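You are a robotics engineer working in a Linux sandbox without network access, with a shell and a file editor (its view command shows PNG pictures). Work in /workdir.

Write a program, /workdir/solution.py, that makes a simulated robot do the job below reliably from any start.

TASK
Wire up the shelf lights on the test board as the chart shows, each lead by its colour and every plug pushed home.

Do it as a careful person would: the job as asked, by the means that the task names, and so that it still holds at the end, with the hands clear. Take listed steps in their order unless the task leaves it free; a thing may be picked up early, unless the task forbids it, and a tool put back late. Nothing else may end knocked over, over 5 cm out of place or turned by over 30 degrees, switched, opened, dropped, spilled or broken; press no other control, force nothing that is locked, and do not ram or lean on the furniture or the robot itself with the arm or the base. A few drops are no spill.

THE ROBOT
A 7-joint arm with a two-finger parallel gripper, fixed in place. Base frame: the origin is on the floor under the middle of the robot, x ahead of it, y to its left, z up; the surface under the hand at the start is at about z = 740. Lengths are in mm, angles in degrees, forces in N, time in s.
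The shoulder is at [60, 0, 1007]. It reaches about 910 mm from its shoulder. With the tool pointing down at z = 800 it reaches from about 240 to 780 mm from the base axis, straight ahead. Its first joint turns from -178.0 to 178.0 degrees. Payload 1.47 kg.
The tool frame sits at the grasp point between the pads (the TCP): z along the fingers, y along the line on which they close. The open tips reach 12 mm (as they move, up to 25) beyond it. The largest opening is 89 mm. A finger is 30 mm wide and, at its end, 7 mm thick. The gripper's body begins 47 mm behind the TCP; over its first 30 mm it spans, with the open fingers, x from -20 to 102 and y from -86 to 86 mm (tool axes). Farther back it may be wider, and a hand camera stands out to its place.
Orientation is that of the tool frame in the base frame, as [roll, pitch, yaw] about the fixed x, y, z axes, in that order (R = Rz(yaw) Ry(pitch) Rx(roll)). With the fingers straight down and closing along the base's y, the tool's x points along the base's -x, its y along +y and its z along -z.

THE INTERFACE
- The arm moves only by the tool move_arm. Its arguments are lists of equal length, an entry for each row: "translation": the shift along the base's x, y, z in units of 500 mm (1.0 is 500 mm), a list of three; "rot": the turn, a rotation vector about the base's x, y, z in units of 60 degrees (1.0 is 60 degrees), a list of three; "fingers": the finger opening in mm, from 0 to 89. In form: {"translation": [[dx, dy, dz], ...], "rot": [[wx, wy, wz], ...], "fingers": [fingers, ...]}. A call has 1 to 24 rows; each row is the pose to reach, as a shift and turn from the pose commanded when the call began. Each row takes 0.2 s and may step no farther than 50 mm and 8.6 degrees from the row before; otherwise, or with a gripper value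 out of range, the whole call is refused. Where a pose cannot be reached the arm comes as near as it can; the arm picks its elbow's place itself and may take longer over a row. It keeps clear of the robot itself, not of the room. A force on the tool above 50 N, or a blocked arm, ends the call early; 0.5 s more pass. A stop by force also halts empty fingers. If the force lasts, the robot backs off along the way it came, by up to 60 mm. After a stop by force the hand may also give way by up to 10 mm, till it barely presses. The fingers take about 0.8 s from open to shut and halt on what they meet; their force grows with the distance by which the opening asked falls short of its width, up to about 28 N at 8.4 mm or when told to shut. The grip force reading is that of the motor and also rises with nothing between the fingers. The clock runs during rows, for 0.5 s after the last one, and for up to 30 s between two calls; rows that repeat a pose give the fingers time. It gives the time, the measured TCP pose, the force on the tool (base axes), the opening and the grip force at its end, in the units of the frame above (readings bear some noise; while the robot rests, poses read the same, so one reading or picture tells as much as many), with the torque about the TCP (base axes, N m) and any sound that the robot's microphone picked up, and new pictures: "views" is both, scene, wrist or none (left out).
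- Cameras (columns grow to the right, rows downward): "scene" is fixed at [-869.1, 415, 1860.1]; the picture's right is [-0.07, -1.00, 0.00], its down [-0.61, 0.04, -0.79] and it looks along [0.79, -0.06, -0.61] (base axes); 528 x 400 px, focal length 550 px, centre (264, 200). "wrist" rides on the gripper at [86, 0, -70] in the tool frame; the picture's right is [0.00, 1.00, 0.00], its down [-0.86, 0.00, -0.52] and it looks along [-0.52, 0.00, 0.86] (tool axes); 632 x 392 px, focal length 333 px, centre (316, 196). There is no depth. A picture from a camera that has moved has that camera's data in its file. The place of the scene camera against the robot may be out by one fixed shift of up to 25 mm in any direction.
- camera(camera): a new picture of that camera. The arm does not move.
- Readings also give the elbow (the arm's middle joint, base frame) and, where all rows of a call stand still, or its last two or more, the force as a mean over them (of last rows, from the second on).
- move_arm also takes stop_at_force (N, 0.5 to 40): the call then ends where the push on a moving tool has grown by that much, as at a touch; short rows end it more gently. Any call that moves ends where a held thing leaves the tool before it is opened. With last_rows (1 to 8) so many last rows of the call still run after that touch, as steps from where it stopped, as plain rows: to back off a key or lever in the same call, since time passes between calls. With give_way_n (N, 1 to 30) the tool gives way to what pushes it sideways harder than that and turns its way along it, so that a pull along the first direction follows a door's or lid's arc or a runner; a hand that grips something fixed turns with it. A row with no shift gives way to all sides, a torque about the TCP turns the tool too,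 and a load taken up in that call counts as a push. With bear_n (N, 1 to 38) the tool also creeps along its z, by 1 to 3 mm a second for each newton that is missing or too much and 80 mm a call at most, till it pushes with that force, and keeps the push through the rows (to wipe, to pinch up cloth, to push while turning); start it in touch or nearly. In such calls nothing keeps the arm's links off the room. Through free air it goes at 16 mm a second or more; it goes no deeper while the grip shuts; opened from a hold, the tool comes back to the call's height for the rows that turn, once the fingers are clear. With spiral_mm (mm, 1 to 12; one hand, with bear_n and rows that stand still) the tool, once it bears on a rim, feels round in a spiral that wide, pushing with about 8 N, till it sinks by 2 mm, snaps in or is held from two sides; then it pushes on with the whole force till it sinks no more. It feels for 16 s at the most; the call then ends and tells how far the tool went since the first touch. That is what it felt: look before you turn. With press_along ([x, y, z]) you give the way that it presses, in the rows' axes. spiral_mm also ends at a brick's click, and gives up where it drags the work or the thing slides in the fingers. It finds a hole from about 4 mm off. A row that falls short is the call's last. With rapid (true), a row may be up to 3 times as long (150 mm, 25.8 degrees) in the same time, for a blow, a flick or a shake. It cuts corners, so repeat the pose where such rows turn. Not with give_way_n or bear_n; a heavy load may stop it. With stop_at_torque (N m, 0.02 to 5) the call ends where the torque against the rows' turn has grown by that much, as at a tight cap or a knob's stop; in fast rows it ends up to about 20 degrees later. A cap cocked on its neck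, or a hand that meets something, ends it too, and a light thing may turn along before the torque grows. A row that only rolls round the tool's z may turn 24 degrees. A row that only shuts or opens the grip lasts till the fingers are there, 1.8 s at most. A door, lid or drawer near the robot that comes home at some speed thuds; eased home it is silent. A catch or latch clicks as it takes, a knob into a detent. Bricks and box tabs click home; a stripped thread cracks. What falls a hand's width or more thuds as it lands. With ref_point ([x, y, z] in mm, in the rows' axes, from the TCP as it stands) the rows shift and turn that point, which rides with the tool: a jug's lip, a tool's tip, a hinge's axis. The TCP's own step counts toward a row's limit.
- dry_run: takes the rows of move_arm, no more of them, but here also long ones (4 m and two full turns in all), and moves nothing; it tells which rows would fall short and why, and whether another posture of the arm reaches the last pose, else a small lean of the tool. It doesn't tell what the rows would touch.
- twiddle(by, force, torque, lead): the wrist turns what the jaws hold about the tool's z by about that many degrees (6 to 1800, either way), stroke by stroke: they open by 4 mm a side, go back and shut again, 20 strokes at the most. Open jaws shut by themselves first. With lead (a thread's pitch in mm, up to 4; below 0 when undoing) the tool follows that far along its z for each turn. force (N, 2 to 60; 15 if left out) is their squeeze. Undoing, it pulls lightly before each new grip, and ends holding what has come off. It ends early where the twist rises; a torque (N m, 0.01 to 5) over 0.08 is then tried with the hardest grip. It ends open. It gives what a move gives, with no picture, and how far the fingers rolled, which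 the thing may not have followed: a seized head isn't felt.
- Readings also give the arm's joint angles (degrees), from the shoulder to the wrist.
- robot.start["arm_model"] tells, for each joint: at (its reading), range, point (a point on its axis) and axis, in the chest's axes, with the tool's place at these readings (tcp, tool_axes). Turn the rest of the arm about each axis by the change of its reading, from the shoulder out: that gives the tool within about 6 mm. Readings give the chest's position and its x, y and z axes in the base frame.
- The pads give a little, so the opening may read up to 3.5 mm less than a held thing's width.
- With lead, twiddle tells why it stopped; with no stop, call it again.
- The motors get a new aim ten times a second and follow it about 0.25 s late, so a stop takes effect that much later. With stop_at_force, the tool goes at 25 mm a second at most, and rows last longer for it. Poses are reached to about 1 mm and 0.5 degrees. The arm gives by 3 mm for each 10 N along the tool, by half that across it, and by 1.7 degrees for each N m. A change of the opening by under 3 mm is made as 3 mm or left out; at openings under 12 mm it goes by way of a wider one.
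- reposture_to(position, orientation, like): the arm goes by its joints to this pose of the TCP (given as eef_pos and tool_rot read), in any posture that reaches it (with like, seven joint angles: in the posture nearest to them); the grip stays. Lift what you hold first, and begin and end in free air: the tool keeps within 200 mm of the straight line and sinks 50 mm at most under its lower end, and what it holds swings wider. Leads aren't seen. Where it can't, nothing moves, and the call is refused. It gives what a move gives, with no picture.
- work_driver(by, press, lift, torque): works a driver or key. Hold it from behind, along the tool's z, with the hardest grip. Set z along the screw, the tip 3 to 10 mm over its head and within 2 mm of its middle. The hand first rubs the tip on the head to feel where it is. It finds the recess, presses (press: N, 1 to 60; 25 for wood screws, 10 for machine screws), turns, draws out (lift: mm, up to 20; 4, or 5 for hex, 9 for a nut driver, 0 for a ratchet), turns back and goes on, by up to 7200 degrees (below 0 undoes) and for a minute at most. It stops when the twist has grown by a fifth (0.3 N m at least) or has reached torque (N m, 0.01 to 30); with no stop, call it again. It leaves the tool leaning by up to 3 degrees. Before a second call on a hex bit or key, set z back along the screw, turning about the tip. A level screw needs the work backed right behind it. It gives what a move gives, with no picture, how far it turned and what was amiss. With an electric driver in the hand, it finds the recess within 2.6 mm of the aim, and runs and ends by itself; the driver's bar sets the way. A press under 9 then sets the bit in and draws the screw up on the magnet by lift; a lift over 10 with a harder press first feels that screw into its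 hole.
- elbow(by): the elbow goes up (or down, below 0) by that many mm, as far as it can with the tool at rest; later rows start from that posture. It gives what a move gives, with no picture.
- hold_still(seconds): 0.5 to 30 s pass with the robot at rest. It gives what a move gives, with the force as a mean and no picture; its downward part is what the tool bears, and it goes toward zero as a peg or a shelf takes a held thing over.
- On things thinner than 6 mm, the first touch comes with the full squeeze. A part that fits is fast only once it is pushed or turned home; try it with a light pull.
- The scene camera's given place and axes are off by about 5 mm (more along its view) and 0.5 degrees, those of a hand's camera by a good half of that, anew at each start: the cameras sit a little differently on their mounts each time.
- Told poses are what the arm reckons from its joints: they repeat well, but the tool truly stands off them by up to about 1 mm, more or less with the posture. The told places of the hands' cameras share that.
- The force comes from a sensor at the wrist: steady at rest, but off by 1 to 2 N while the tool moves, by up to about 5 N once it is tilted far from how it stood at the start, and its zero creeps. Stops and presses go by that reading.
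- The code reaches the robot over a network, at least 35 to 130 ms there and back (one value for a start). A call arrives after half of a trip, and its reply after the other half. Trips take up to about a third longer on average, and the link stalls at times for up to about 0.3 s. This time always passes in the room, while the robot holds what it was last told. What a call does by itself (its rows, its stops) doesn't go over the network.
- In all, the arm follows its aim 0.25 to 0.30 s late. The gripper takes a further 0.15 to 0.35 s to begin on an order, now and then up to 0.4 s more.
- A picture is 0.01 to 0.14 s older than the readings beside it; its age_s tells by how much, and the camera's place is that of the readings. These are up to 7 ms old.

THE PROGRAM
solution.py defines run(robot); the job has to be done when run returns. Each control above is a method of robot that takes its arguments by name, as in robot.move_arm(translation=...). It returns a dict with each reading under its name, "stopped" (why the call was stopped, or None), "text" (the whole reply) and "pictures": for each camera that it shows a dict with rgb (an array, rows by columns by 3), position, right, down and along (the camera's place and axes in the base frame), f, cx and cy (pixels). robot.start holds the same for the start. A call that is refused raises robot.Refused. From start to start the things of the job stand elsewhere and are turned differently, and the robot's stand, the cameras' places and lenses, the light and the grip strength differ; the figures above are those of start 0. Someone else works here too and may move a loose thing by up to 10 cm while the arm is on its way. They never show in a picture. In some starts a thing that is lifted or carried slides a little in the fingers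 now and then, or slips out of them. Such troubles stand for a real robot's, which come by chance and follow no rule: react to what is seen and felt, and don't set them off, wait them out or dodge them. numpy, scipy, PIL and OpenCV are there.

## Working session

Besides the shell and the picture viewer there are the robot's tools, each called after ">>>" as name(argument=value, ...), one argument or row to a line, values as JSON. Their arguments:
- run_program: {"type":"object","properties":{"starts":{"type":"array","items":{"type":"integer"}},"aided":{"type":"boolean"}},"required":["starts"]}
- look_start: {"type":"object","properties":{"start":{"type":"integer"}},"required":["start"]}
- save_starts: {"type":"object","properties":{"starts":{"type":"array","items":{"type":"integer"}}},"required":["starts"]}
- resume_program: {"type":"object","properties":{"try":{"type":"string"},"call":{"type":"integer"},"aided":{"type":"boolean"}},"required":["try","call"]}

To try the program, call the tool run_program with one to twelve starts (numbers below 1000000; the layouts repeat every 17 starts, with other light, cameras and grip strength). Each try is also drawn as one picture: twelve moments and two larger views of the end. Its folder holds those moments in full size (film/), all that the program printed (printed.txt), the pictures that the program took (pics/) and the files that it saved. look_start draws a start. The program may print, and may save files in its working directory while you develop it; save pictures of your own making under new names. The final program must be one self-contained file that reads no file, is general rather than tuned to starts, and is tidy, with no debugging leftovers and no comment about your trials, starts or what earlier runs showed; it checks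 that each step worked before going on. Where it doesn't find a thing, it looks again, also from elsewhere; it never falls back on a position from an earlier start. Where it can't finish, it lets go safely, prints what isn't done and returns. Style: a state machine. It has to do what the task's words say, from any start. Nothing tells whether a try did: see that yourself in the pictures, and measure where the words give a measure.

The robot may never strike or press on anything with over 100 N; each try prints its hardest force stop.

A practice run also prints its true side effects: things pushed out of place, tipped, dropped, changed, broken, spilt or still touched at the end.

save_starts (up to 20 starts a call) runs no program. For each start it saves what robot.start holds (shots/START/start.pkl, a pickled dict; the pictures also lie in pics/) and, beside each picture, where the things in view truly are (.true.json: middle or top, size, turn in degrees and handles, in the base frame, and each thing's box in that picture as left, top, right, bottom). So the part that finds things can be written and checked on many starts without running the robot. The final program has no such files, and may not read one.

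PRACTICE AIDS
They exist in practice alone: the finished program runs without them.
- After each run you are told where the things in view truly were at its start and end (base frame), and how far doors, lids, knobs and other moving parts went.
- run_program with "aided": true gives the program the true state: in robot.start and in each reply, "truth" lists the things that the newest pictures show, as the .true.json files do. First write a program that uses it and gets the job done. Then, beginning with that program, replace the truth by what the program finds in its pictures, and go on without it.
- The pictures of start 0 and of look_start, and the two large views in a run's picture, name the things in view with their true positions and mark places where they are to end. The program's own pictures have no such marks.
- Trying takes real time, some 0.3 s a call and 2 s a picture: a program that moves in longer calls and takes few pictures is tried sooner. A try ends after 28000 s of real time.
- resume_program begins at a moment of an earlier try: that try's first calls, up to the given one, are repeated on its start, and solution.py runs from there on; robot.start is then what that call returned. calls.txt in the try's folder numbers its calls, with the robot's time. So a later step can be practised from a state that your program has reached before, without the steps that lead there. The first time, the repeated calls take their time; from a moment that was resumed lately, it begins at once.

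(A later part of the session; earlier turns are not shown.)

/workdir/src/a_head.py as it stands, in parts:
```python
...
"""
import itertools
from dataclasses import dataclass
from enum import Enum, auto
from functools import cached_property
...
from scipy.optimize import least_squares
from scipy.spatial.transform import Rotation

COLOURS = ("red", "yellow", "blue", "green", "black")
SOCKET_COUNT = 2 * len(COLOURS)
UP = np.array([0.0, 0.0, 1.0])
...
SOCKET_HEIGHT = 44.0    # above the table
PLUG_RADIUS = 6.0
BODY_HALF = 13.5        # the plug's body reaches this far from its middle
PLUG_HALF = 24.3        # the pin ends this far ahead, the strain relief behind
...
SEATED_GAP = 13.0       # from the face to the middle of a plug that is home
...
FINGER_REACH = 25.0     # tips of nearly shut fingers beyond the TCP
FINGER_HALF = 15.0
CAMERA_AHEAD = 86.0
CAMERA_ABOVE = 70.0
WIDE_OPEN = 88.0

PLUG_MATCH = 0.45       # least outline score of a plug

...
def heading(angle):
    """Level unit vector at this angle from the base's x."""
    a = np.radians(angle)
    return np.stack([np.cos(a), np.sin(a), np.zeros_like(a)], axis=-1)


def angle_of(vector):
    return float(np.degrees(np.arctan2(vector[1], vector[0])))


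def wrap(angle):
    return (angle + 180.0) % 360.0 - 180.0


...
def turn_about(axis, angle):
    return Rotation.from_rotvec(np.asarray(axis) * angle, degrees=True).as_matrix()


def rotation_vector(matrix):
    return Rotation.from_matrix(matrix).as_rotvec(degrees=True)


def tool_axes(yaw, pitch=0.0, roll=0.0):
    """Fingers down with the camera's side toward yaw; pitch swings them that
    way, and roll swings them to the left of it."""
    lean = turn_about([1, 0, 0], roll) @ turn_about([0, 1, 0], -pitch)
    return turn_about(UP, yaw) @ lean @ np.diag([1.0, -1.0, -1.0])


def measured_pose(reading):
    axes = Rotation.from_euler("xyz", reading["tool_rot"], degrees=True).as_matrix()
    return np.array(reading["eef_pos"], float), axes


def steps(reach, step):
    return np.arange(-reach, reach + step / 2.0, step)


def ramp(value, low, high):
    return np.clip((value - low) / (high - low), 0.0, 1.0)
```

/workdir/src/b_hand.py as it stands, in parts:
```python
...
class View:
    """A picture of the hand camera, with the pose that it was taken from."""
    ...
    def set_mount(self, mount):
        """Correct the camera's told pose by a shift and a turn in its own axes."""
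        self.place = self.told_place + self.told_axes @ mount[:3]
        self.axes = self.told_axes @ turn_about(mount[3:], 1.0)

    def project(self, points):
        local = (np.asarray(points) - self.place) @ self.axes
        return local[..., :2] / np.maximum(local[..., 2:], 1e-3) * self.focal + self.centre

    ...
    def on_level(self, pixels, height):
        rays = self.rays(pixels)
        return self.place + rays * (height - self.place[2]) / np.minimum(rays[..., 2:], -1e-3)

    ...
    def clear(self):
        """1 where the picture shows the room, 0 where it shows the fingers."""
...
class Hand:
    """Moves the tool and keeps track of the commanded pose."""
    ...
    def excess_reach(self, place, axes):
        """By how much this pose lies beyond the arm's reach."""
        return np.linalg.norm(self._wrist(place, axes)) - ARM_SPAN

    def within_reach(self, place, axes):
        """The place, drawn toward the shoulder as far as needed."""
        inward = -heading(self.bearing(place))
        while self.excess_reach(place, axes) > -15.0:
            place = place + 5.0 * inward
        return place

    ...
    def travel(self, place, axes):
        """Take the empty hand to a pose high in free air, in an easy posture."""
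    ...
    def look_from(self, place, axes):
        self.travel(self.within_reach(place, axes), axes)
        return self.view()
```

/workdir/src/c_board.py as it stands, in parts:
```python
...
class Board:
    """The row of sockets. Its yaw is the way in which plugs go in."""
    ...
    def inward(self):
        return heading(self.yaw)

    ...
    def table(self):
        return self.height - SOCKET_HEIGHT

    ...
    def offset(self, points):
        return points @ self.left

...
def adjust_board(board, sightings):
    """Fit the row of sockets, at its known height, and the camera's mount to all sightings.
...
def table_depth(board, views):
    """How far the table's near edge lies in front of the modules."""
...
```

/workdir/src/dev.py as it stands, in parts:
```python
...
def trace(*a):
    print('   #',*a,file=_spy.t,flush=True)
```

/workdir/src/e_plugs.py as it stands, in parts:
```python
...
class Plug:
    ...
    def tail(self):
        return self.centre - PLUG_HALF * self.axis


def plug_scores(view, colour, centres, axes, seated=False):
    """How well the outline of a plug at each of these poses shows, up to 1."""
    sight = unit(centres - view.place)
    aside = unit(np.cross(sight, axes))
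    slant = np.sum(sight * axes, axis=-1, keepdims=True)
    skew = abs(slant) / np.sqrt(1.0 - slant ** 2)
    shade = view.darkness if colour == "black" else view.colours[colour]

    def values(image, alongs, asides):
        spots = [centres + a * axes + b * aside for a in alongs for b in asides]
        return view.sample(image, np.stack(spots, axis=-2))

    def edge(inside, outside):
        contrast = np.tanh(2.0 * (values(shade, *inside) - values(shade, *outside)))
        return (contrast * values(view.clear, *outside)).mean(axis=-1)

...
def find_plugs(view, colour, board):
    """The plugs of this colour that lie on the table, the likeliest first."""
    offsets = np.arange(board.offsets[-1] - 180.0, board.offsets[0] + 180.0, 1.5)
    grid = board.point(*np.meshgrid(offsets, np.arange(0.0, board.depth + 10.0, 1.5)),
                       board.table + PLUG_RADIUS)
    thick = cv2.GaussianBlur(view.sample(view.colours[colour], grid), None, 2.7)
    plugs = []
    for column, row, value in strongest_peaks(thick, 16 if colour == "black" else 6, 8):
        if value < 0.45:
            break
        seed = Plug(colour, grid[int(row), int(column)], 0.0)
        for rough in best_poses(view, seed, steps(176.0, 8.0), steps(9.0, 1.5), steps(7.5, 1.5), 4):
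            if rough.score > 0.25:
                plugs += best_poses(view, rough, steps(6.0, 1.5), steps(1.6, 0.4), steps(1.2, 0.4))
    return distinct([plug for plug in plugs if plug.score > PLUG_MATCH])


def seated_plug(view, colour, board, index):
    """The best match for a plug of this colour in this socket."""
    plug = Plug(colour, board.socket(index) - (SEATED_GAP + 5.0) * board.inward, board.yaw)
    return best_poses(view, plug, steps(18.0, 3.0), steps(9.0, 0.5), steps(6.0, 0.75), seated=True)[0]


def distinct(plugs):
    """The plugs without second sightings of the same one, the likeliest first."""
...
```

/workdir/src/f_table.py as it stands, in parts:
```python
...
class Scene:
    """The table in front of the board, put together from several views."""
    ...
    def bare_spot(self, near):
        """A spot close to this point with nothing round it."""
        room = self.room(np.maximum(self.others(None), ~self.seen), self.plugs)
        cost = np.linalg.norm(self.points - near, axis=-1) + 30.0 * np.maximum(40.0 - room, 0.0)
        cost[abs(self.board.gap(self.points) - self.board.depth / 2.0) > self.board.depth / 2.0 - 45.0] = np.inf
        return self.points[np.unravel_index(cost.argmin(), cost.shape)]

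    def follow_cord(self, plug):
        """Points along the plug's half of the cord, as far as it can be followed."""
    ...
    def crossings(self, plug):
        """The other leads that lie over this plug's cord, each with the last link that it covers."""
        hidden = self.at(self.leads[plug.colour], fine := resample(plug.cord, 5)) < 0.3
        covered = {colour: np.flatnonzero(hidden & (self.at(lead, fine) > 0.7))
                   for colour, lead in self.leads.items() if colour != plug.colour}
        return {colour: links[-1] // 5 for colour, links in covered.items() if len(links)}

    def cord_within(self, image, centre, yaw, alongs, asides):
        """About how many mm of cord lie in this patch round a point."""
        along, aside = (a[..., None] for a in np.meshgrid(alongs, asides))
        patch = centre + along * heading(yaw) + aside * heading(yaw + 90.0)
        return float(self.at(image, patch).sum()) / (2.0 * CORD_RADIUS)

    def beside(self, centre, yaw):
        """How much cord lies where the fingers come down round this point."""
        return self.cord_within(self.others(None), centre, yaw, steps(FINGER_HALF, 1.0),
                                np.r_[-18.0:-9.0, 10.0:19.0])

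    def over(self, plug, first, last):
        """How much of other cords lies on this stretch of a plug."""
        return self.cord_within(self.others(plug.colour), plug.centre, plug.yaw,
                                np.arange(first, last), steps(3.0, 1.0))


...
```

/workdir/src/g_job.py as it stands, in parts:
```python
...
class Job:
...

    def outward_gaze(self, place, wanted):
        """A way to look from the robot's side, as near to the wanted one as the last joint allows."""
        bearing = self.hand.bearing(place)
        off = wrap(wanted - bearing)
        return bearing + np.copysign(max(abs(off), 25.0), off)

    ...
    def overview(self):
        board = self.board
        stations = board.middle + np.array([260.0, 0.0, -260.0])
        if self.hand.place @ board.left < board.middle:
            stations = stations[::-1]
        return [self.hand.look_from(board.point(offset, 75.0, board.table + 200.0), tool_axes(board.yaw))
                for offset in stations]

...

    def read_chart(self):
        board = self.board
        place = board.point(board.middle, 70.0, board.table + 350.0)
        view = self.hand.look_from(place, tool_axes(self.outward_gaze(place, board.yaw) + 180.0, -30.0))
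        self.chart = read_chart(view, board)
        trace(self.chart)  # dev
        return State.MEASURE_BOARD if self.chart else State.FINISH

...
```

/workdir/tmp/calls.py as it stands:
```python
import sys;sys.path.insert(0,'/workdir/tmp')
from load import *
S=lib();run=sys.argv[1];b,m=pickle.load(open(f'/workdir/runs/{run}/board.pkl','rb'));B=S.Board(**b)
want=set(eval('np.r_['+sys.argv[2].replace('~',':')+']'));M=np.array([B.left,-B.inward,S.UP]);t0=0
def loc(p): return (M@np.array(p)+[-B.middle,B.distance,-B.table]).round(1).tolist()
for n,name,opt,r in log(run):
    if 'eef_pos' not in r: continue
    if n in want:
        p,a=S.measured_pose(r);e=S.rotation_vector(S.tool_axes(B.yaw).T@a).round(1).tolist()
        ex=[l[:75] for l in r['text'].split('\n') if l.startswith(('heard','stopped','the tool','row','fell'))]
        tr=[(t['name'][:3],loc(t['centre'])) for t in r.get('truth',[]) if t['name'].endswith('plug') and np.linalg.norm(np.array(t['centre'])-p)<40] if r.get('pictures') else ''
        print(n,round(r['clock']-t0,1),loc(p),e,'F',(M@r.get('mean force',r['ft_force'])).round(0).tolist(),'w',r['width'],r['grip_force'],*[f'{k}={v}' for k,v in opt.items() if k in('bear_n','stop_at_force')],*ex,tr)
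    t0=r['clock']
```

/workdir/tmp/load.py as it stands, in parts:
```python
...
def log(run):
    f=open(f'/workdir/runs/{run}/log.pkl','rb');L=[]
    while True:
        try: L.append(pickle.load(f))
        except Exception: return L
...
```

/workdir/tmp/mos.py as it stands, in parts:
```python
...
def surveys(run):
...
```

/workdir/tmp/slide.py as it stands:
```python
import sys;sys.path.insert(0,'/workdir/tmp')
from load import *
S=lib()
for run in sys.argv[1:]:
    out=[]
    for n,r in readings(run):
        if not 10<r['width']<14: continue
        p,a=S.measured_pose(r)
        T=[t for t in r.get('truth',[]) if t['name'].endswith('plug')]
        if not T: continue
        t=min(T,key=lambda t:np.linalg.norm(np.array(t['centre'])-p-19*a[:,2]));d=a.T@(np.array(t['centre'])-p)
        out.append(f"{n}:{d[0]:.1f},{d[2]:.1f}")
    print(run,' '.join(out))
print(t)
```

View /workdir/tmp/a.png

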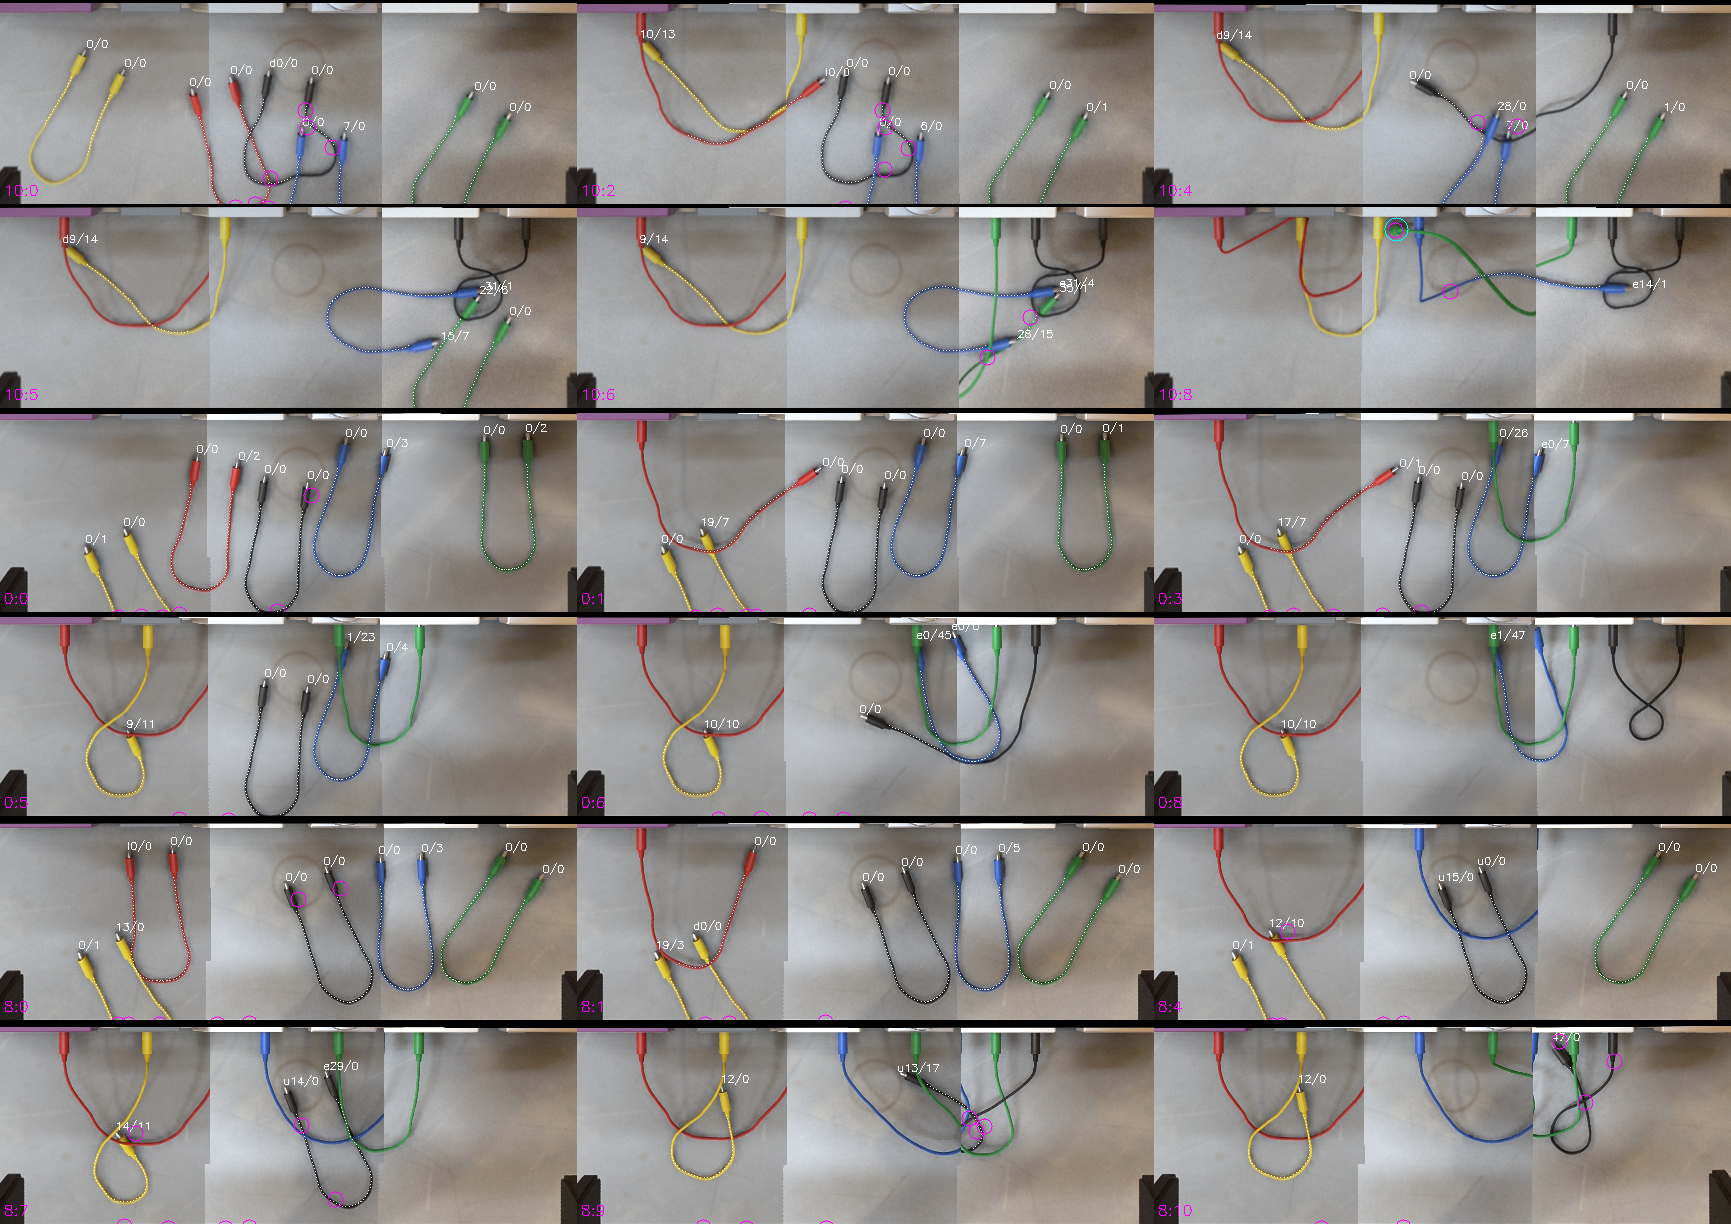

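```bash
cd /workdir
python - <<'E'
s=open('/workdir/src/e_plugs.py').read()
s=s.replace("np.arange(0.0, board.depth + 10.0, 1.5)","np.arange(0.0, board.depth - 5.0, 1.5)")
s=s.replace("if plug.score > PLUG_MATCH])","if plug.score > PLUG_MATCH\n                     and board.gap(plug.centre) < board.depth - 5.0])")
open('/workdir/src/e_plugs.py','w').write(s)
s=open('/workdir/src/g_job.py').read()
a=s.index('    def outward_gaze'); b=s.index('    def read_chart')
open('/workdir/tmp/findboard.txt','w').write(s[a:b])
E
cat > src/g_plan.py <<'E'
# --------------------------------------------------------------------------
# Choosing what to do next
# --------------------------------------------------------------------------

@dataclass
class Move:
    """Where to take hold of a lead, and where to bring it: a socket or a spot on the table."""
    plug: Plug
    socket: int = None
    spot: np.ndarray = None
    link: int = None        # of the cord, if the plug itself can't be taken


def grasp_pose(hand, point, yaw, tips):
    """The pose with this point between the fingers and their tips at this height,
    leaning outward as far as the reach needs; None if that is too far."""
    bearing = hand.bearing(point)
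    upright = tool_axes(bearing + np.clip(wrap(yaw - bearing), -WRIST_RANGE, WRIST_RANGE))
    for lean in np.arange(0.0, 13.0):
        axes = turn_about(heading(bearing - 90.0), lean) @ upright
        corner = abs(axes[2, :2]) @ [FINGER_HALF, NARROW / 2.0 + FINGER_THICK]
        place = point - (FINGER_REACH + (point[2] - tips - corner) / axes[2, 2]) * axes[:, 2]
        if hand.excess_reach(place, axes) < -3.0:
            return place, axes
    return None


class Planner:
    """Picks the lead that can be plugged in with the least trouble. A plugged lead lies in a loop
    in front of its sockets, so loose plugs are first moved from there to the table's near edge."""

    def __init__(self, hand, scene, chart, seated, setbacks):
        self.hand, self.scene, self.board = hand, scene, scene.board
        self.chart, self.seated, self.setbacks = chart, seated, setbacks

    def plugs(self, colour):
        return sorted((plug for plug in self.scene.plugs if plug.colour == colour),
                      key=lambda plug: -self.board.offset(plug.centre))

    def sockets(self, colour):
        return [index for index, wanted in enumerate(self.chart) if wanted == colour]

    def next_move(self):
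        colours = [colour for colour in COLOURS if self.plugs(colour)]
        if not colours:
            return None
        colour = min(colours, key=self.trouble)
        trace('plan', {c: round(self.trouble(c), 1) for c in colours})  # dev
        in_the_way = self.in_the_way(colour)
        if in_the_way:
            return self.clearing_move(min(in_the_way, key=lambda plug: (
                not self.can_take(plug), len(self.scene.crossings(plug)), self.board.gap(plug.centre))))
        free = [index for index in self.sockets(colour) if index not in self.seated]
        plug, socket = min(itertools.product(self.plugs(colour), free), key=lambda pair: self.detour(*pair))
        if self.can_take(plug) and not self.threaded(plug):
            return Move(plug, socket=socket)
        return self.clearing_move(plug)

    def trouble(self, colour):
        plugs = self.plugs(colour)
        begun = any(index in self.seated for index in self.sockets(colour))
        under = {other for plug in plugs for other in self.scene.crossings(plug) if self.plugs(other)}
        return (len(self.in_the_way(colour)) + 2.5 * len(under) + 1.5 * self.setbacks[colour]
                + sum(not self.can_take(plug) for plug in plugs) - 6.0 * begun
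                + 4.0 * (len(plugs) + begun < 2))

    def in_the_way(self, colour):
        """The other leads' loose plugs that lie where this lead will be drawn along or end up."""
        board = self.board
        left, right = board.offsets[self.sockets(colour)]
        middle = (left + right) / 2.0
        loop = board.point([left + 30.0, left + 30.0, middle + 45.0, middle - 45.0, right - 30.0, right - 30.0],
                           [0.0, 110.0, LOOP_DEPTH, LOOP_DEPTH, 110.0, 0.0], board.table)
        swept = Delaunay(np.vstack([loop] + [plug.outline for plug in self.plugs(colour)])[:, :2])
        return [plug for plug in self.scene.plugs
                if plug.colour != colour and board.gap(plug.centre) < LOOP_DEPTH + PLUG_HALF
                and self.setbacks[plug.colour] < 5
                and np.any((swept.find_simplex(plug.outline[:, :2]) >= 0) & (board.gap(plug.outline) < LOOP_DEPTH))]

    def detour(self, plug, socket):
        """How much it disturbs the lead's other end to bring this plug to this socket first."""
        board = self.board
        plugs = self.plugs(plug.colour)
        if len(plugs) < 2:
            return np.linalg.norm(board.socket(socket) - plug.centre)
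        is_left = plug is plugs[0]
        partner = plugs[1] if is_left else plugs[0]
        tail = board.socket(socket) - (SEATED_GAP + PLUG_HALF) * board.inward
        aside = board.offset(tail - partner.centre)
        return (max(np.linalg.norm(tail - partner.tail) - 280.0, 0.0)
                + 30.0 * (is_left != (socket == self.sockets(plug.colour)[0]))
                + 80.0 * ramp(-aside if is_left else aside, -30.0, 0.0)
                + 150.0 * (abs(aside) < 50.0 and board.gap(partner.centre) < 90.0)
                + 0.2 * board.gap(plug.centre) + 200.0 * (not self.can_take(plug))
                + 2.0 * self.scene.beside(plug.pinch, plug.yaw))

    def room_for_fingers(self, point, yaw):
        """Whether the fingers can come down here, within reach and clear of the board and its plugs."""
        board = self.board
        along, aside = (a.reshape(-1, 1) for a in np.meshgrid(steps(16.0, 8.0), steps(40.0, 8.0)))
        patch = point + along * heading(yaw) + aside * heading(yaw + 90.0)
        apart = abs(board.offset(patch)[:, None] - board.offsets[list(self.seated)])
        on_plug = np.any(apart < 8.0, axis=1) & (board.gap(patch) < SEATED_GAP + PLUG_HALF)
        return (board.gap(patch).min() > 2.0 and not on_plug.any()
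                and grasp_pose(self.hand, point, yaw, board.table + LOW_TIPS) is not None)

    def can_take(self, plug):
        return (self.room_for_fingers(plug.pinch, plug.yaw)
                and self.scene.over(plug, -PLUG_HALF, BODY_HALF - 2.0) < 5.0)

    def threaded(self, plug):
        """Whether its cord runs under a plugged lead, round which it might pull tight."""
        return self.setbacks[plug.colour] % 3 < 2 and any(
            not self.plugs(other) for other in self.scene.crossings(plug))

    def clearing_move(self, plug):
        """Bring a plug to the table's near edge, by its cord if need be."""
        if self.can_take(plug) and not self.threaded(plug):
            return Move(plug, spot=self.parking_spot(plug, plug.centre))
        return self.dragging_move(plug)

    def dragging_move(self, plug):
        scene = self.scene
        covered = max([link for other, link in scene.crossings(plug).items() if not self.plugs(other)], default=-1)
        links = [link for link in range(3, len(plug.cord) - 2)
                 if self.room_for_fingers(plug.cord[link], plug.cord_yaw(link))
                 and self.board.gap(plug.cord[link]) < self.board.depth - 10.0]
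        if not links:
            return Move(plug, spot=self.parking_spot(plug, plug.centre))
        link = min(links, key=lambda link: link + 15.0 * (link <= covered) + 2.0 * scene.cord_within(
            scene.others(plug.colour), plug.cord[link], plug.cord_yaw(link), steps(17.0, 1.0), steps(18.0, 1.0)))
        return Move(plug, spot=self.parking_spot(plug, plug.cord[link], 60.0), link=link)

    def parking_spot(self, plug, start, at_least=0.0):
        """A free spot near the table's edge, best on the plug's own side of its lead."""
        board, scene = self.board, self.scene
        spots = board.point(np.arange(board.offsets[-1] - 30.0, board.offsets[0] + 30.0, 5.0),
                            board.depth - PARKING_MARGIN, start[2])
        others = [other for other in scene.plugs if other is not plug]
        room = scene.room(scene.others(plug.colour), others)
        room = np.min([scene.at(room, spots + ahead * board.inward) for ahead in (-20.0, 0.0, 20.0)], axis=0)
        natural = plug.outline[np.argmin(abs(board.gap(plug.outline) - board.gap(spots[0])))]
        cost = (abs(board.offset(spots - natural)) + 6.0 * np.maximum(30.0 - room, 0.0)
                + 500.0 * (np.linalg.norm(spots - start, axis=1) < at_least)
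                + 500.0 * np.array([self.hand.excess_reach(spot, tool_axes(board.yaw)) > -30.0 for spot in spots]))
        for partner in self.plugs(plug.colour):
            if partner is not plug:
                side = np.sign(board.offset(plug.centre - partner.centre))
                cost += np.clip(55.0 - side * board.offset(spots - partner.outline[:20].mean(axis=0)), 0.0, 60.0)
        return spots[cost.argmin()]


E
rm src/g_job.py
cat > src/h_job.py <<'E'
# --------------------------------------------------------------------------
# The job
# --------------------------------------------------------------------------

class State(Enum):
    FIND_BOARD = auto()
    MEASURE_BOARD = auto()
    READ_CHART = auto()
    SURVEY = auto()
    APPROACH = auto()
    GRIP_PLUG = auto()
    GRIP_CORD = auto()
    PARK = auto()
    CARRY = auto()
    INSERT = auto()
    PUSH_HOME = auto()
    RELEASE = auto()
    FINISH = auto()
    END = auto()


class Job:
    """The state machine. Each state is the method of its name and returns the next state."""

    def __init__(self, robot):
        self.hand = Hand(robot)
        self.board = None
        self.sightings = []
        self.chart = None
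        self.seated = set()
        self.setbacks = Counter()
        self.planner = None
        self.move = None
        self.rounds = 0

    def run(self):
        state = State.FIND_BOARD
        while state is not State.END:
            trace(state.name)  # dev
            state = getattr(self, state.name.lower())()

E
cat tmp/findboard.txt >> src/h_job.py
cat >> src/h_job.py <<'E'
    def read_chart(self):
        board = self.board
        place = board.point(board.middle, 70.0, board.table + 350.0)
        view = self.hand.look_from(place, tool_axes(self.outward_gaze(place, board.yaw) + 180.0, -30.0))
        self.chart = read_chart(view, board)
        trace(''.join(c[2] for c in self.chart or []))  # dev
        return State.MEASURE_BOARD if self.chart else State.FINISH

    def measure_board(self):
        hand, board = self.hand, self.board
        view = hand.look_from(board.point(board.middle, 75.0, board.table + 200.0), tool_axes(board.yaw))
        spot = Scene(board, [view]).bare_spot(board.point(board.middle, 120.0, board.table))
        hand.move(spot + 100.0 * UP, opening=NARROW)
        hand.move(spot + (FINGER_REACH + 14.0) * UP, settle=1)
        hand.move(spot + (FINGER_REACH - 14.0) * UP, step=2.0, stop_at_force=4.0)
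        board.height = hand.place[2] - FINGER_REACH + SOCKET_HEIGHT
        hand.move(spot + 200.0 * UP)
        self.board, hand.mount, error = adjust_board(board, self.groups)
        view.set_mount(hand.mount)
        self.board.depth = table_depth(self.board, [view])
        trace(np.round([self.board.yaw, self.board.distance, self.board.height, self.board.middle, self.board.depth], 1), round(error, 2))  # dev
        _pickle.dump((self.board.__dict__, hand.mount), open('board.pkl', 'wb'))  # dev
        return State.SURVEY

    def loose_plugs(self, view, colour):
        board = self.board
        hidden = [view.on_level(view.project(board.socket(index) - SEATED_GAP * board.inward),
                                board.table + PLUG_RADIUS) for index in self.seated
                  if self.chart[index] == colour]
        return [plug for plug in find_plugs(view, colour, board)
                if all(np.linalg.norm(plug.centre - spot) > 20.0 for spot in hidden)]

    def survey(self):
        board = self.board
        self.rounds += 1
        scene = Scene(board, self.overview())
        for index in self.seated:
            view = min(scene.views, key=lambda view: np.linalg.norm(view.place - board.socket(index)))
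            plug = seated_plug(view, self.chart[index], board, index)
            trace('seated', index, round(plug.score, 2), round(board.gap(plug.centre), 1))  # dev
        if len(self.seated) == SOCKET_COUNT or self.rounds > 26:
            return State.FINISH
        for colour in COLOURS:
            missing = 2 - sum(self.chart[index] == colour for index in self.seated)
            if missing:
                plugs = distinct([plug for view in scene.views for plug in self.loose_plugs(view, colour)])
                for plug in plugs:
                    plug.cord = scene.follow_cord(plug)
                scene.plugs += sorted(plugs, key=lambda plug: -plug.score - 0.05 * min(len(plug.cord), 5))[:missing]
        self.planner = Planner(self.hand, scene, self.chart, self.seated, self.setbacks)
        self.move = self.planner.next_move()
        if self.move is None:
            return State.FINISH
        trace(self.move.plug.colour, self.where(self.move.plug.centre), int(wrap(self.move.plug.yaw - board.yaw)), '>', self.move.socket if self.move.spot is None else self.where(self.move.spot), 'link %d' % self.move.link if self.move.link else '')  # dev
        return State.APPROACH

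    def where(self, point):  # dev
        return '(%d,%d)' % (self.board.offset(point) - self.board.middle, self.board.gap(point))  # dev

    def setback(self):
        self.setbacks[self.move.plug.colour] += 1
        trace('SETBACK!')  # dev
        return State.RELEASE

    def approach(self):
        hand, move = self.hand, self.move
        plug = move.plug
        point, yaw = (plug.centre, plug.yaw) if move.link is None else (plug.cord[move.link], plug.cord_yaw(move.link))
        bearing = hand.bearing(point)
        axes = tool_axes(bearing + np.clip(wrap(yaw - bearing), -WRIST_RANGE, WRIST_RANGE))
        above = point - 25.0 * heading(yaw)
        hand.travel(hand.within_reach(above + 190.0 * UP, axes), axes)
        if move.link is not None:
            return State.GRIP_CORD
        hand.move(hand.within_reach(above + 100.0 * UP, axes), axes, 60.0, settle=1, look=True)
        plugs = [other for other in self.loose_plugs(hand.view(), plug.colour)
                 if np.linalg.norm(other.centre - plug.centre) < 10.0 and other.axis @ plug.axis > 0.9]
        if not plugs:
            return self.setback()
        plug.centre, plug.yaw = plugs[0].centre, plugs[0].yaw
        return State.GRIP_PLUG

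    def lower_fingers(self, point, yaw, tips):
        """Bring the fingers down round this point, their tips to this height above the table.
        Returns by how much they stay short of it."""
        hand = self.hand
        pose = grasp_pose(hand, point, yaw, self.board.table + tips)
        if pose is None:
            return np.inf
        place, axes = pose
        hand.move(hand.within_reach(place + 72.0 * UP, axes, 0.0), axes, NARROW, settle=2)
        if hand.move(place + 16.0 * UP, stop_at_force=5.0):
            hand.move(place, step=2.0, settle=1, stop_at_force=4.0)
        trace('short', round(measured_pose(hand.reading)[0][2] - place[2], 1), 'lean', int(np.degrees(np.arccos(-axes[2, 2]))))  # dev
        return measured_pose(hand.reading)[0][2] - place[2]

    def grip_plug(self):
        hand, plug = self.hand, self.move.plug
        tips = HIGH_TIPS if self.planner.scene.beside(plug.pinch, plug.yaw) > 4.0 else LOW_TIPS
        short = self.lower_fingers(plug.pinch, plug.yaw, tips)
        if tips + short > HIGH_TIPS + 0.5:
            return self.setback()
        if short > 0.8:
            hand.move(hand.place + (HIGH_TIPS - tips - short) * UP)
        hand.move(opening=0.0, look=True)
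        trace('tips', tips, 'w', hand.width)  # dev
        self.held = (hand.axes.T @ (plug.centre - hand.place), hand.axes.T @ plug.axis)
        self.held[0][1] = 0.0
        if not 11.8 < hand.width < 13.3:
            return self.setback()
        return State.PARK if self.move.socket is None else State.CARRY

    def grip_cord(self):
        hand, move = self.hand, self.move
        self.setbacks[move.plug.colour] += 1
        point = move.plug.cord[move.link]
        if self.lower_fingers(point, move.plug.cord_yaw(move.link), 0.4) > 1.5:
            return State.RELEASE
        hand.move(opening=0.0)
        trace('cord w', hand.width)  # dev
        self.held = (hand.axes.T @ (point - hand.place), None)
        return State.PARK if 1.0 < hand.width < 9.0 else State.RELEASE

    def park(self):
        hand, move = self.hand, self.move
        centre, axis = self.held
        axes = hand.axes if axis is None else tool_axes(self.board.yaw, np.degrees(np.arcsin(axis[2])))
        place = move.spot - axes @ centre
        if hand.move(hand.place + 22.0 * UP, stop_at_force=6.0):
            hand.move(place + 22.0 * UP, axes, step=20.0, stop_at_force=6.0)
        hand.move(np.r_[hand.place[:2], place[2] + 0.5], step=3.0, stop_at_force=4.0)
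        return State.RELEASE

    def pose_at_socket(self, gap, rise=0.0):
        hand, board = self.hand, self.board
        centre, axis = self.held
        socket = board.socket(self.move.socket)
        level = tool_axes(board.yaw, np.degrees(np.arcsin(axis[2])))
        side = np.sign(wrap(hand.bearing(socket) - board.yaw))
        for roll in np.arange(0.0, 40.0):
            axes = turn_about(board.inward, side * roll) @ level
            if hand.excess_reach(socket - axes @ centre, axes) < -5.0:
                break
        return socket - gap * board.inward + rise * UP - axes @ centre, axes

    def held_gap(self):
        place, axes = measured_pose(self.hand.reading)
        return self.board.gap(place + axes @ self.held[0])

    def carry(self):
        hand = self.hand
        legs = [(hand.within_reach(hand.place + 56.0 * UP, hand.axes, 0.0), hand.axes), self.pose_at_socket(55.0, 18.0)]
        for place, axes in legs:
            if not hand.move(place, axes, step=25.0, stop_at_force=6.0):
                return self.setback()
        hand.move(*self.pose_at_socket(50.0), step=20.0, settle=1, look=True)
        if hand.width < 11.0:
            return self.setback()
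        return State.INSERT

    def insert(self):
        hand, board = self.hand, self.board
        hand.move(*self.pose_at_socket(PLUG_HALF + 3.0), step=15.0, settle=1)
        hand.sounds.clear()
        if not hand.move(*self.pose_at_socket(PLUG_HALF - 5.0), step=1.0, stop_at_force=6.0):
            trace('rim', round(self.held_gap(), 1))  # dev
            hand.move(settle=2, bear_n=10.0, spiral_mm=4.0, press_along=board.inward.tolist())
            place, axes = self.pose_at_socket(self.held_gap())
            trace('spiral', round(self.held_gap(), 1), np.round(axes.T @ (hand.place + hand.axes @ self.held[0] - place - axes @ self.held[0]), 1), np.round(rotation_vector(axes.T @ hand.axes), 1))  # dev
        return State.PUSH_HOME

    def push_home(self):
        hand, board = self.hand, self.board
        profile = []  # dev
        for gap in np.arange(18.0, 3.0, -1.5):
            if any("snap" in sound for sound in hand.sounds) or -hand.force @ board.inward > 36.0:
                break
            hand.move(*self.pose_at_socket(gap), settle=2)
            profile.append('%.1f:%d' % (self.held_gap(), -hand.force @ board.inward))  # dev
        trace('in', *profile, np.round(hand.axes.T @ hand.force)[1:], hand.sounds)  # dev
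        if not any("snap" in sound for sound in hand.sounds):
            return self.setback()
        self.seated.add(self.move.socket)
        hand.move(*self.pose_at_socket(SEATED_GAP))
        return State.RELEASE

    def release(self):
        hand, board = self.hand, self.board
        hand.move(opening=NARROW)
        hand.move(hand.place - 3.0 * board.inward - 30.0 * hand.axes[:, 2])
        axes = tool_axes(angle_of(hand.axes[:, 0]))
        above = board.point(board.offset(hand.place), max(board.gap(hand.place), 45.0), board.table + 160.0)
        hand.move(hand.within_reach(above, axes), axes)
        return State.SURVEY

    def finish(self):
        print("seated", sorted(self.seated), "rounds", self.rounds)
        return State.END


def run(robot):
    Job(robot).run()


E
python - <<'E'
s=open('/workdir/src/a_head.py').read()
s=s.replace("import itertools\n","import itertools\nfrom collections import Counter\n").replace("from scipy.spatial.transform","from scipy.spatial import Delaunay\nfrom scipy.spatial.transform")
s=s.replace("FINGER_HALF = 15.0\n","FINGER_HALF = 15.0\nFINGER_THICK = 7.0\nWRIST_RANGE = 165.0\n")
s=s.replace("PLUG_MATCH =","""NARROW = 21.0           # opening that passes round a plug
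LOW_TIPS = 1.3          # finger tips above the table, to take a plug
HIGH_TIPS = 4.2         # the same where a cord lies beside it
PINCH_BACK = 6.0        # the fingers hold a plug this far behind its middle
LOOP_DEPTH = 185.0      # a plugged lead lies within this distance of the faces
PARKING_MARGIN = 65.0   # from a parked plug to the table's edge
PLUG_MATCH =""")
open('/workdir/src/a_head.py','w').write(s)
s=open('/workdir/src/b_hand.py').read()
s=s.replace("def within_reach(self, place, axes):","def within_reach(self, place, axes, spare=15.0):").replace("> -15.0:\n            place = place + 5.0 * inward","> -spare:\n            place = place + 2.0 * inward")
open('/workdir/src/b_hand.py','w').write(s)
s=open('/workdir/src/e_plugs.py').read()
s=s.replace('''        return self.centre - PLUG_HALF * self.axis
''','''        return self.centre - PLUG_HALF * self.axis

    @property
    def pinch(self):
        return self.centre - PINCH_BACK * self.axis

    @property
    def outline(self):
        """Points along the plug and its cord."""
        return np.vstack([self.centre + PLUG_HALF * self.axis, self.centre, self.cord])

    def cord_yaw(self, link):
        """The way of its cord at this link, toward the plug."""
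        return angle_of(self.cord[link - 2] - self.cord[link + 2])
''')
open('/workdir/src/e_plugs.py','w').write(s)
E
cat > tmp/tr.py <<'E'
import sys,re
verbose='-v' in sys.argv
for run in [a for a in sys.argv[1:] if a[0]!='-']:
    out=f'== {run} ';k=-1;n=0
    for l in open(f'/workdir/runs/{run}/trace.txt'):
        l=l.rstrip()
        if l.startswith('   #'):
            t=l[5:]
            if t=='SURVEY': k+=1;out+=f'\n{k}c{n} '
            if re.fullmatch('[A-Z_]+',t) or (t.startswith('plan') and not verbose): continue
            if t.startswith('seated'):
                _,i,sc,g=t.split()[:4]
                if float(sc)>.7 and 11.5<float(g)<16: continue
            t=re.sub(r'short -?0\.\d lean 0|tips 1.3 w 12\.[3-6]','',t).replace("['heard: snap']",'OK')
            out+=t.strip()+' ' if t.strip() else ''
        else:
            n=l.split()[0];m=re.search(r'(stopped in row \d+: (?!it sank|the force on the tool changed)|heard: (?!snap)).{0,45}',l)
            if m: out+=f'!!{n} {m.group(0)[:62]}; '
    print(out)
E
./build.sh dev; python - <<'E'
import sys;sys.path.insert(0,'/workdir/tmp')
from mos import *
import mos,collections;S=mos.S;S.trace=print
for run in ('007_start0','007_start8','007_start10'):
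    b,m=pickle.load(open(f'/workdir/runs/{run}/board.pkl','rb'));B=S.Board(**b);B.depth=294;SV=surveys(run)
    class R: start=log(run)[0][3]
    J=S.Job(R);J.board=B;J.chart=['red','yellow','red','yellow','blue','green','blue','green','black','black']
    J.overview=lambda:[S.View(r,m) for n,r in SV[0][:3]]
    J.survey()
print(R.start['arm_model']['range'])
E
```

```text
1249 solution.py
plan {'red': 1.0, 'yellow': 2.0, 'blue': 2.0, 'green': 2.0, 'black': 4.0}
yellow (246,183) 25 > (227,229) 
plan {'red': 3.5, 'yellow': 2.0, 'blue': 2.0, 'green': 3.0, 'black': 4.0}
red (184,53) 4 > (177,229) 
plan {'red': 3.0, 'yellow': 2.0, 'blue': 2.0, 'green': 0.0, 'black': 6.5}
green (-254,140) -34 > 5 
[[-175.0, 175.0], [-116.0, 118.0], [-175.0, 175.0], [-3.0, 181.0], [-175.0, 175.0], [-95.0, 178.0], [-175.0, 175.0]]
```

>>> run_program(
  starts=[0,7,8,10],
  aided=true,
)

```text
start 0: the program ran to its end; ended at 770 s after 362 calls; force stops 0; side effects: none; picture: runs/008_start0/film.png
truly, at the start (base frame, mm): red lead middle [304.0, 298.0, 742.0]; red plug middle [374.0, 388.0, 746.0], turned -54.0 degrees; red plug middle [412.0, 336.0, 746.0], turned -54.0 degrees; yellow lead middle [163.0, 288.0, 739.0]; yellow plug middle [172.0, 401.0, 746.0], turned -21.0 degrees; yellow plug middle [231.0, 379.0, 746.0], turned -21.0 degrees; blue lead middle [471.0, 164.0, 742.0]; blue plug middle [548.0, 248.0, 746.0], turned -59.0 degrees; blue plug middle [581.0, 193.0, 746.0], turned -59.0 degrees; green lead middle [651.0, -1.0, 742.0]; green plug middle [703.0, 100.0, 746.0], turned -44.0 degrees; green plug middle [749.0, 56.0, 746.0], turned -44.0 degrees; black lead middle [357.0, 200.0, 742.0]; black plug middle [425.0, 292.0, 746.0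], turned -53.0 degrees; black plug middle [464.0, 241.0, 746.0], turned -53.0 degrees; wiring chart middle [661.0, 574.0, 873.0], turned -38.0 degrees
truly, at the end (base frame, mm): red lead middle [289.0, 421.0, 761.0]; red plug middle [290.0, 558.0, 784.0], turned -45.0 degrees; red plug middle [429.0, 422.0, 784.0], turned -45.0 degrees; yellow lead middle [342.0, 360.0, 762.0]; yellow plug middle [365.0, 485.0, 784.0], turned -45.0 degrees; yellow plug middle [464.0, 386.0, 784.0], turned -45.0 degrees; blue lead middle [494.0, 215.0, 762.0]; blue plug middle [499.0, 351.0, 784.0], turned -45.0 degrees; blue plug middle [630.0, 220.0, 784.0], turned -45.0 degrees; green lead middle [541.0, 161.0, 762.0]; green plug middle [565.0, 285.0, 784.0], turned -45.0 degrees; green plug middle [665.0, 184.0, 784.0], turned -45.0 degrees; black lead middle [665.0, 49.0, 763.0]; black plug middle [761.0, 89.0, 784.0], turned -45.0 degrees; black plug middle [701.0, 149.0, 784.0], turned -45.0 degrees; short divider middle [143.0, 656.0, 767.0], turned 45.0 degrees
seated [0, 1, 2, 3, 4, 5, 6, 7, 8, 9] rounds 14

start 7: the program crashed; ended at 71 s after 38 calls; force stops 0; side effects: none; picture: runs/008_start7/film.png
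truly, at the start (base frame, mm): red lead middle [382.0, -117.0, 742.0]; red plug middle [470.0, -45.0, 746.0], turned -67.0 degrees; red plug middle [495.0, -103.0, 746.0], turned -67.0 degrees; yellow lead middle [379.0, 104.0, 742.0]; yellow plug middle [493.0, 106.0, 746.0], turned -105.0 degrees; yellow plug middle [476.0, 44.0, 746.0], turned -105.0 degrees; blue lead middle [296.0, -441.0, 742.0]; blue plug middle [388.0, -374.0, 746.0], turned -70.0 degrees; blue plug middle [410.0, -433.0, 746.0], turned -70.0 degrees; green lead middle [396.0, -596.0, 742.0]; green plug middle [501.0, -550.0, 746.0], turned -82.0 degrees; green plug middle [509.0, -613.0, 746.0], turned -82.0 degrees; black lead middle [355.0, -223.0, 742.0]; black plug middle [465.0, -194.0, 746.0], turned -91.0 degrees; black plug middle [463.0, -258.0, 746.0], turned -91.0 degrees; wiring chart middle [815.0, -281.0, 873.0], turned -100.0 degrees
truly, at the end (base frame, mm): red lead middle [382.0, -117.0, 742.0]; red plug middle [470.0, -45.0, 746.0], turned -67.0 degrees; red plug middle [495.0, -103.0, 746.0], turned -67.0 degrees; yellow lead middle [379.0, 104.0, 742.0]; yellow plug middle [493.0, 106.0, 746.0], turned -105.0 degrees; yellow plug middle [476.0, 44.0, 746.0], turned -105.0 degrees; blue lead middle [296.0, -441.0, 742.0]; blue plug middle [388.0, -374.0, 746.0], turned -70.0 degrees; blue plug middle [410.0, -433.0, 746.0], turned -70.0 degrees; green lead middle [396.0, -596.0, 742.0]; green plug middle [501.0, -550.0, 746.0], turned -82.0 degrees; green plug middle [509.0, -613.0, 746.0], turned -82.0 degrees; black lead middle [355.0, -223.0, 742.0]; black plug middle [465.0, -194.0, 746.0], turned -91.0 degrees; black plug middle [463.0, -258.0, 746.0], turned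 -91.0 degrees; short divider middle [515.0, 213.0, 767.0], turned 0.0 degrees
solution.py:1113: RuntimeWarning: invalid value encountered in arccos
  trace('short', round(measured_pose(hand.reading)[0][2] - place[2], 1), 'lean', int(np.degrees(np.arccos(-axes[2, 2]))))  # dev
Traceback (most recent call last):
  File "solution.py", line 1247, in run
    _run(_spy)
    ~~~~^^^^^^
  File "solution.py", line 1221, in run
    Job(robot).run()
    ~~~~~~~~~~~~~~^^
  File "solution.py", line 960, in run
    state = getattr(self, state.name.lower())()
  File "solution.py", line 1119, in grip_plug
    short = self.lower_fingers(plug.pinch, plug.yaw, tips)
  File "solution.py", line 1113, in lower_fingers
    trace('short', round(measured_pose(hand.reading)[0][2] - place[2], 1), 'lean', int(np.degrees(np.arccos(-axes[2, 2]))))  # dev
                                                                                   ~~~^^^^^^^^^^^^^^^^^^^^^^^^^^^^^^^^^^^^
ValueError: cannot convert float NaN to integer

start 8: the program crashed; ended at 71 s after 37 calls; force stops 0; side effects: none; picture: runs/008_start8/film.png
truly, at the start (base frame, mm): red lead middle [400.0, 12.0, 742.0]; red plug middle [505.0, 56.0, 746.0], turned -84.0 degrees; red plug middle [512.0, -8.0, 746.0], turned -84.0 degrees; yellow lead middle [275.0, 43.0, 740.0]; yellow plug middle [359.0, 121.0, 746.0], turned -63.0 degrees; yellow plug middle [386.0, 65.0, 747.0], turned -62.0 degrees; blue lead middle [391.0, -357.0, 742.0]; blue plug middle [498.0, -319.0, 746.0], turned -87.0 degrees; blue plug middle [502.0, -383.0, 746.0], turned -87.0 degrees; green lead middle [397.0, -466.0, 742.0]; green plug middle [507.0, -495.0, 746.0], turned -121.0 degrees; green plug middle [474.0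, -550.0, 746.0], turned -121.0 degrees; black lead middle [370.0, -256.0, 742.0]; black plug middle [460.0, -186.0, 746.0], turned -68.0 degrees; black plug middle [484.0, -245.0, 746.0], turned -68.0 degrees; wiring chart middle [820.0, -224.0, 873.0], turned -83.0 degrees
truly, at the end (base frame, mm): red lead middle [400.0, 12.0, 742.0]; red plug middle [505.0, 56.0, 746.0], turned -84.0 degrees; red plug middle [512.0, -8.0, 746.0], turned -84.0 degrees; yellow lead middle [275.0, 43.0, 740.0]; yellow plug middle [359.0, 121.0, 746.0], turned -63.0 degrees; yellow plug middle [386.0, 65.0, 747.0], turned -62.0 degrees; blue lead middle [391.0, -357.0, 742.0]; blue plug middle [498.0, -319.0, 746.0], turned -87.0 degrees; blue plug middle [502.0, -383.0, 746.0], turned -87.0 degrees; green lead middle [397.0, -466.0, 742.0]; green plug middle [507.0, -495.0, 746.0], turned -121.0 degrees; green plug middle [474.0, -550.0, 746.0], turned -121.0 degrees; black lead middle [370.0, -256.0, 742.0]; black plug middle [460.0, -186.0, 746.0], turned -68.0 degrees; black plug middle [484.0, -245.0, 746.0], turned -68.0 degrees; short divider middle [515.0, 313.0, 767.0], turned 0.0 degrees
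solution.py:1113: RuntimeWarning: invalid value encountered in arccos
  trace('short', round(measured_pose(hand.reading)[0][2] - place[2], 1), 'lean', int(np.degrees(np.arccos(-axes[2, 2]))))  # dev
Traceback (most recent call last):
  File "solution.py", line 1247, in run
    _run(_spy)
    ~~~~^^^^^^
  File "solution.py", line 1221, in run
    Job(robot).run()
    ~~~~~~~~~~~~~~^^
  File "solution.py", line 960, in run
    state = getattr(self, state.name.lower())()
  File "solution.py", line 1119, in grip_plug
    short = self.lower_fingers(plug.pinch, plug.yaw, tips)
  File "solution.py", line 1113, in lower_fingers
    trace('short', round(measured_pose(hand.reading)[0][2] - place[2], 1), 'lean', int(np.degrees(np.arccos(-axes[2, 2]))))  # dev
                                                                                   ~~~^^^^^^^^^^^^^^^^^^^^^^^^^^^^^^^^^^^^
ValueError: cannot convert float NaN to integer

start 10: the program ran to its end; ended at 1058 s after 534 calls; force stops 0; side effects: none; picture: runs/008_start10/film.png
truly, at the start (base frame, mm): red lead middle [343.0, 267.0, 742.0]; red plug middle [367.0, 379.0, 746.0], turned -28.0 degrees; red plug middle [424.0, 348.0, 746.0], turned -28.0 degrees; yellow lead middle [193.0, 477.0, 742.0]; yellow plug middle [287.0, 543.0, 746.0], turned -71.0 degrees; yellow plug middle [307.0, 482.0, 746.0], turned -71.0 degrees; blue lead middle [374.0, 131.0, 737.0]; blue plug middle [438.0, 225.0, 747.0], turned -51.0 degrees; blue plug middle [478.0, 176.0, 746.0], turned -50.0 degrees; green lead middle [556.0, 30.0, 742.0]; green plug middle [652.0, 90.0, 746.0], turned -74.0 degrees; green plug middle [670.0, 29.0, 746.0], turned -74.0 degrees; black lead middle [415.0, 229.0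, 744.0]; black plug middle [463.0, 321.0, 746.0], turned -54.0 degrees; black plug middle [501.0, 269.0, 746.0], turned -54.0 degrees
truly, at the end (base frame, mm): red lead middle [325.0, 454.0, 760.0]; red plug middle [323.0, 592.0, 782.0], turned -47.0 degrees; red plug middle [464.0, 457.0, 784.0], turned -45.0 degrees; yellow lead middle [377.0, 397.0, 761.0]; yellow plug middle [400.0, 521.0, 784.0], turned -45.0 degrees; yellow plug middle [499.0, 421.0, 783.0], turned -45.0 degrees; blue lead middle [586.0, 237.0, 784.0]; blue plug middle [535.0, 385.0, 784.0], turned -42.0 degrees; blue plug middle [666.0, 255.0, 784.0], turned -43.0 degrees; green lead middle [577.0, 196.0, 760.0]; green plug middle [600.0, 320.0, 784.0], turned -45.0 degrees; short divider middle [178.0, 692.0, 767.0], turned 45.0 degrees; short divider middle [148.0, 721.0, 767.0], turned 45.0 degrees; slotted block middle [148.0, 721.0, 749.0], turned -45.0 degrees; compartment lid middle [21.0, 615.0, 752.0], turned -39.0 degrees; wiring chart middle [721.0, 526.0, 873.0], turned -44.0 degrees
seated [1, 2, 3, 4, 5, 6, 7] rounds 27
```

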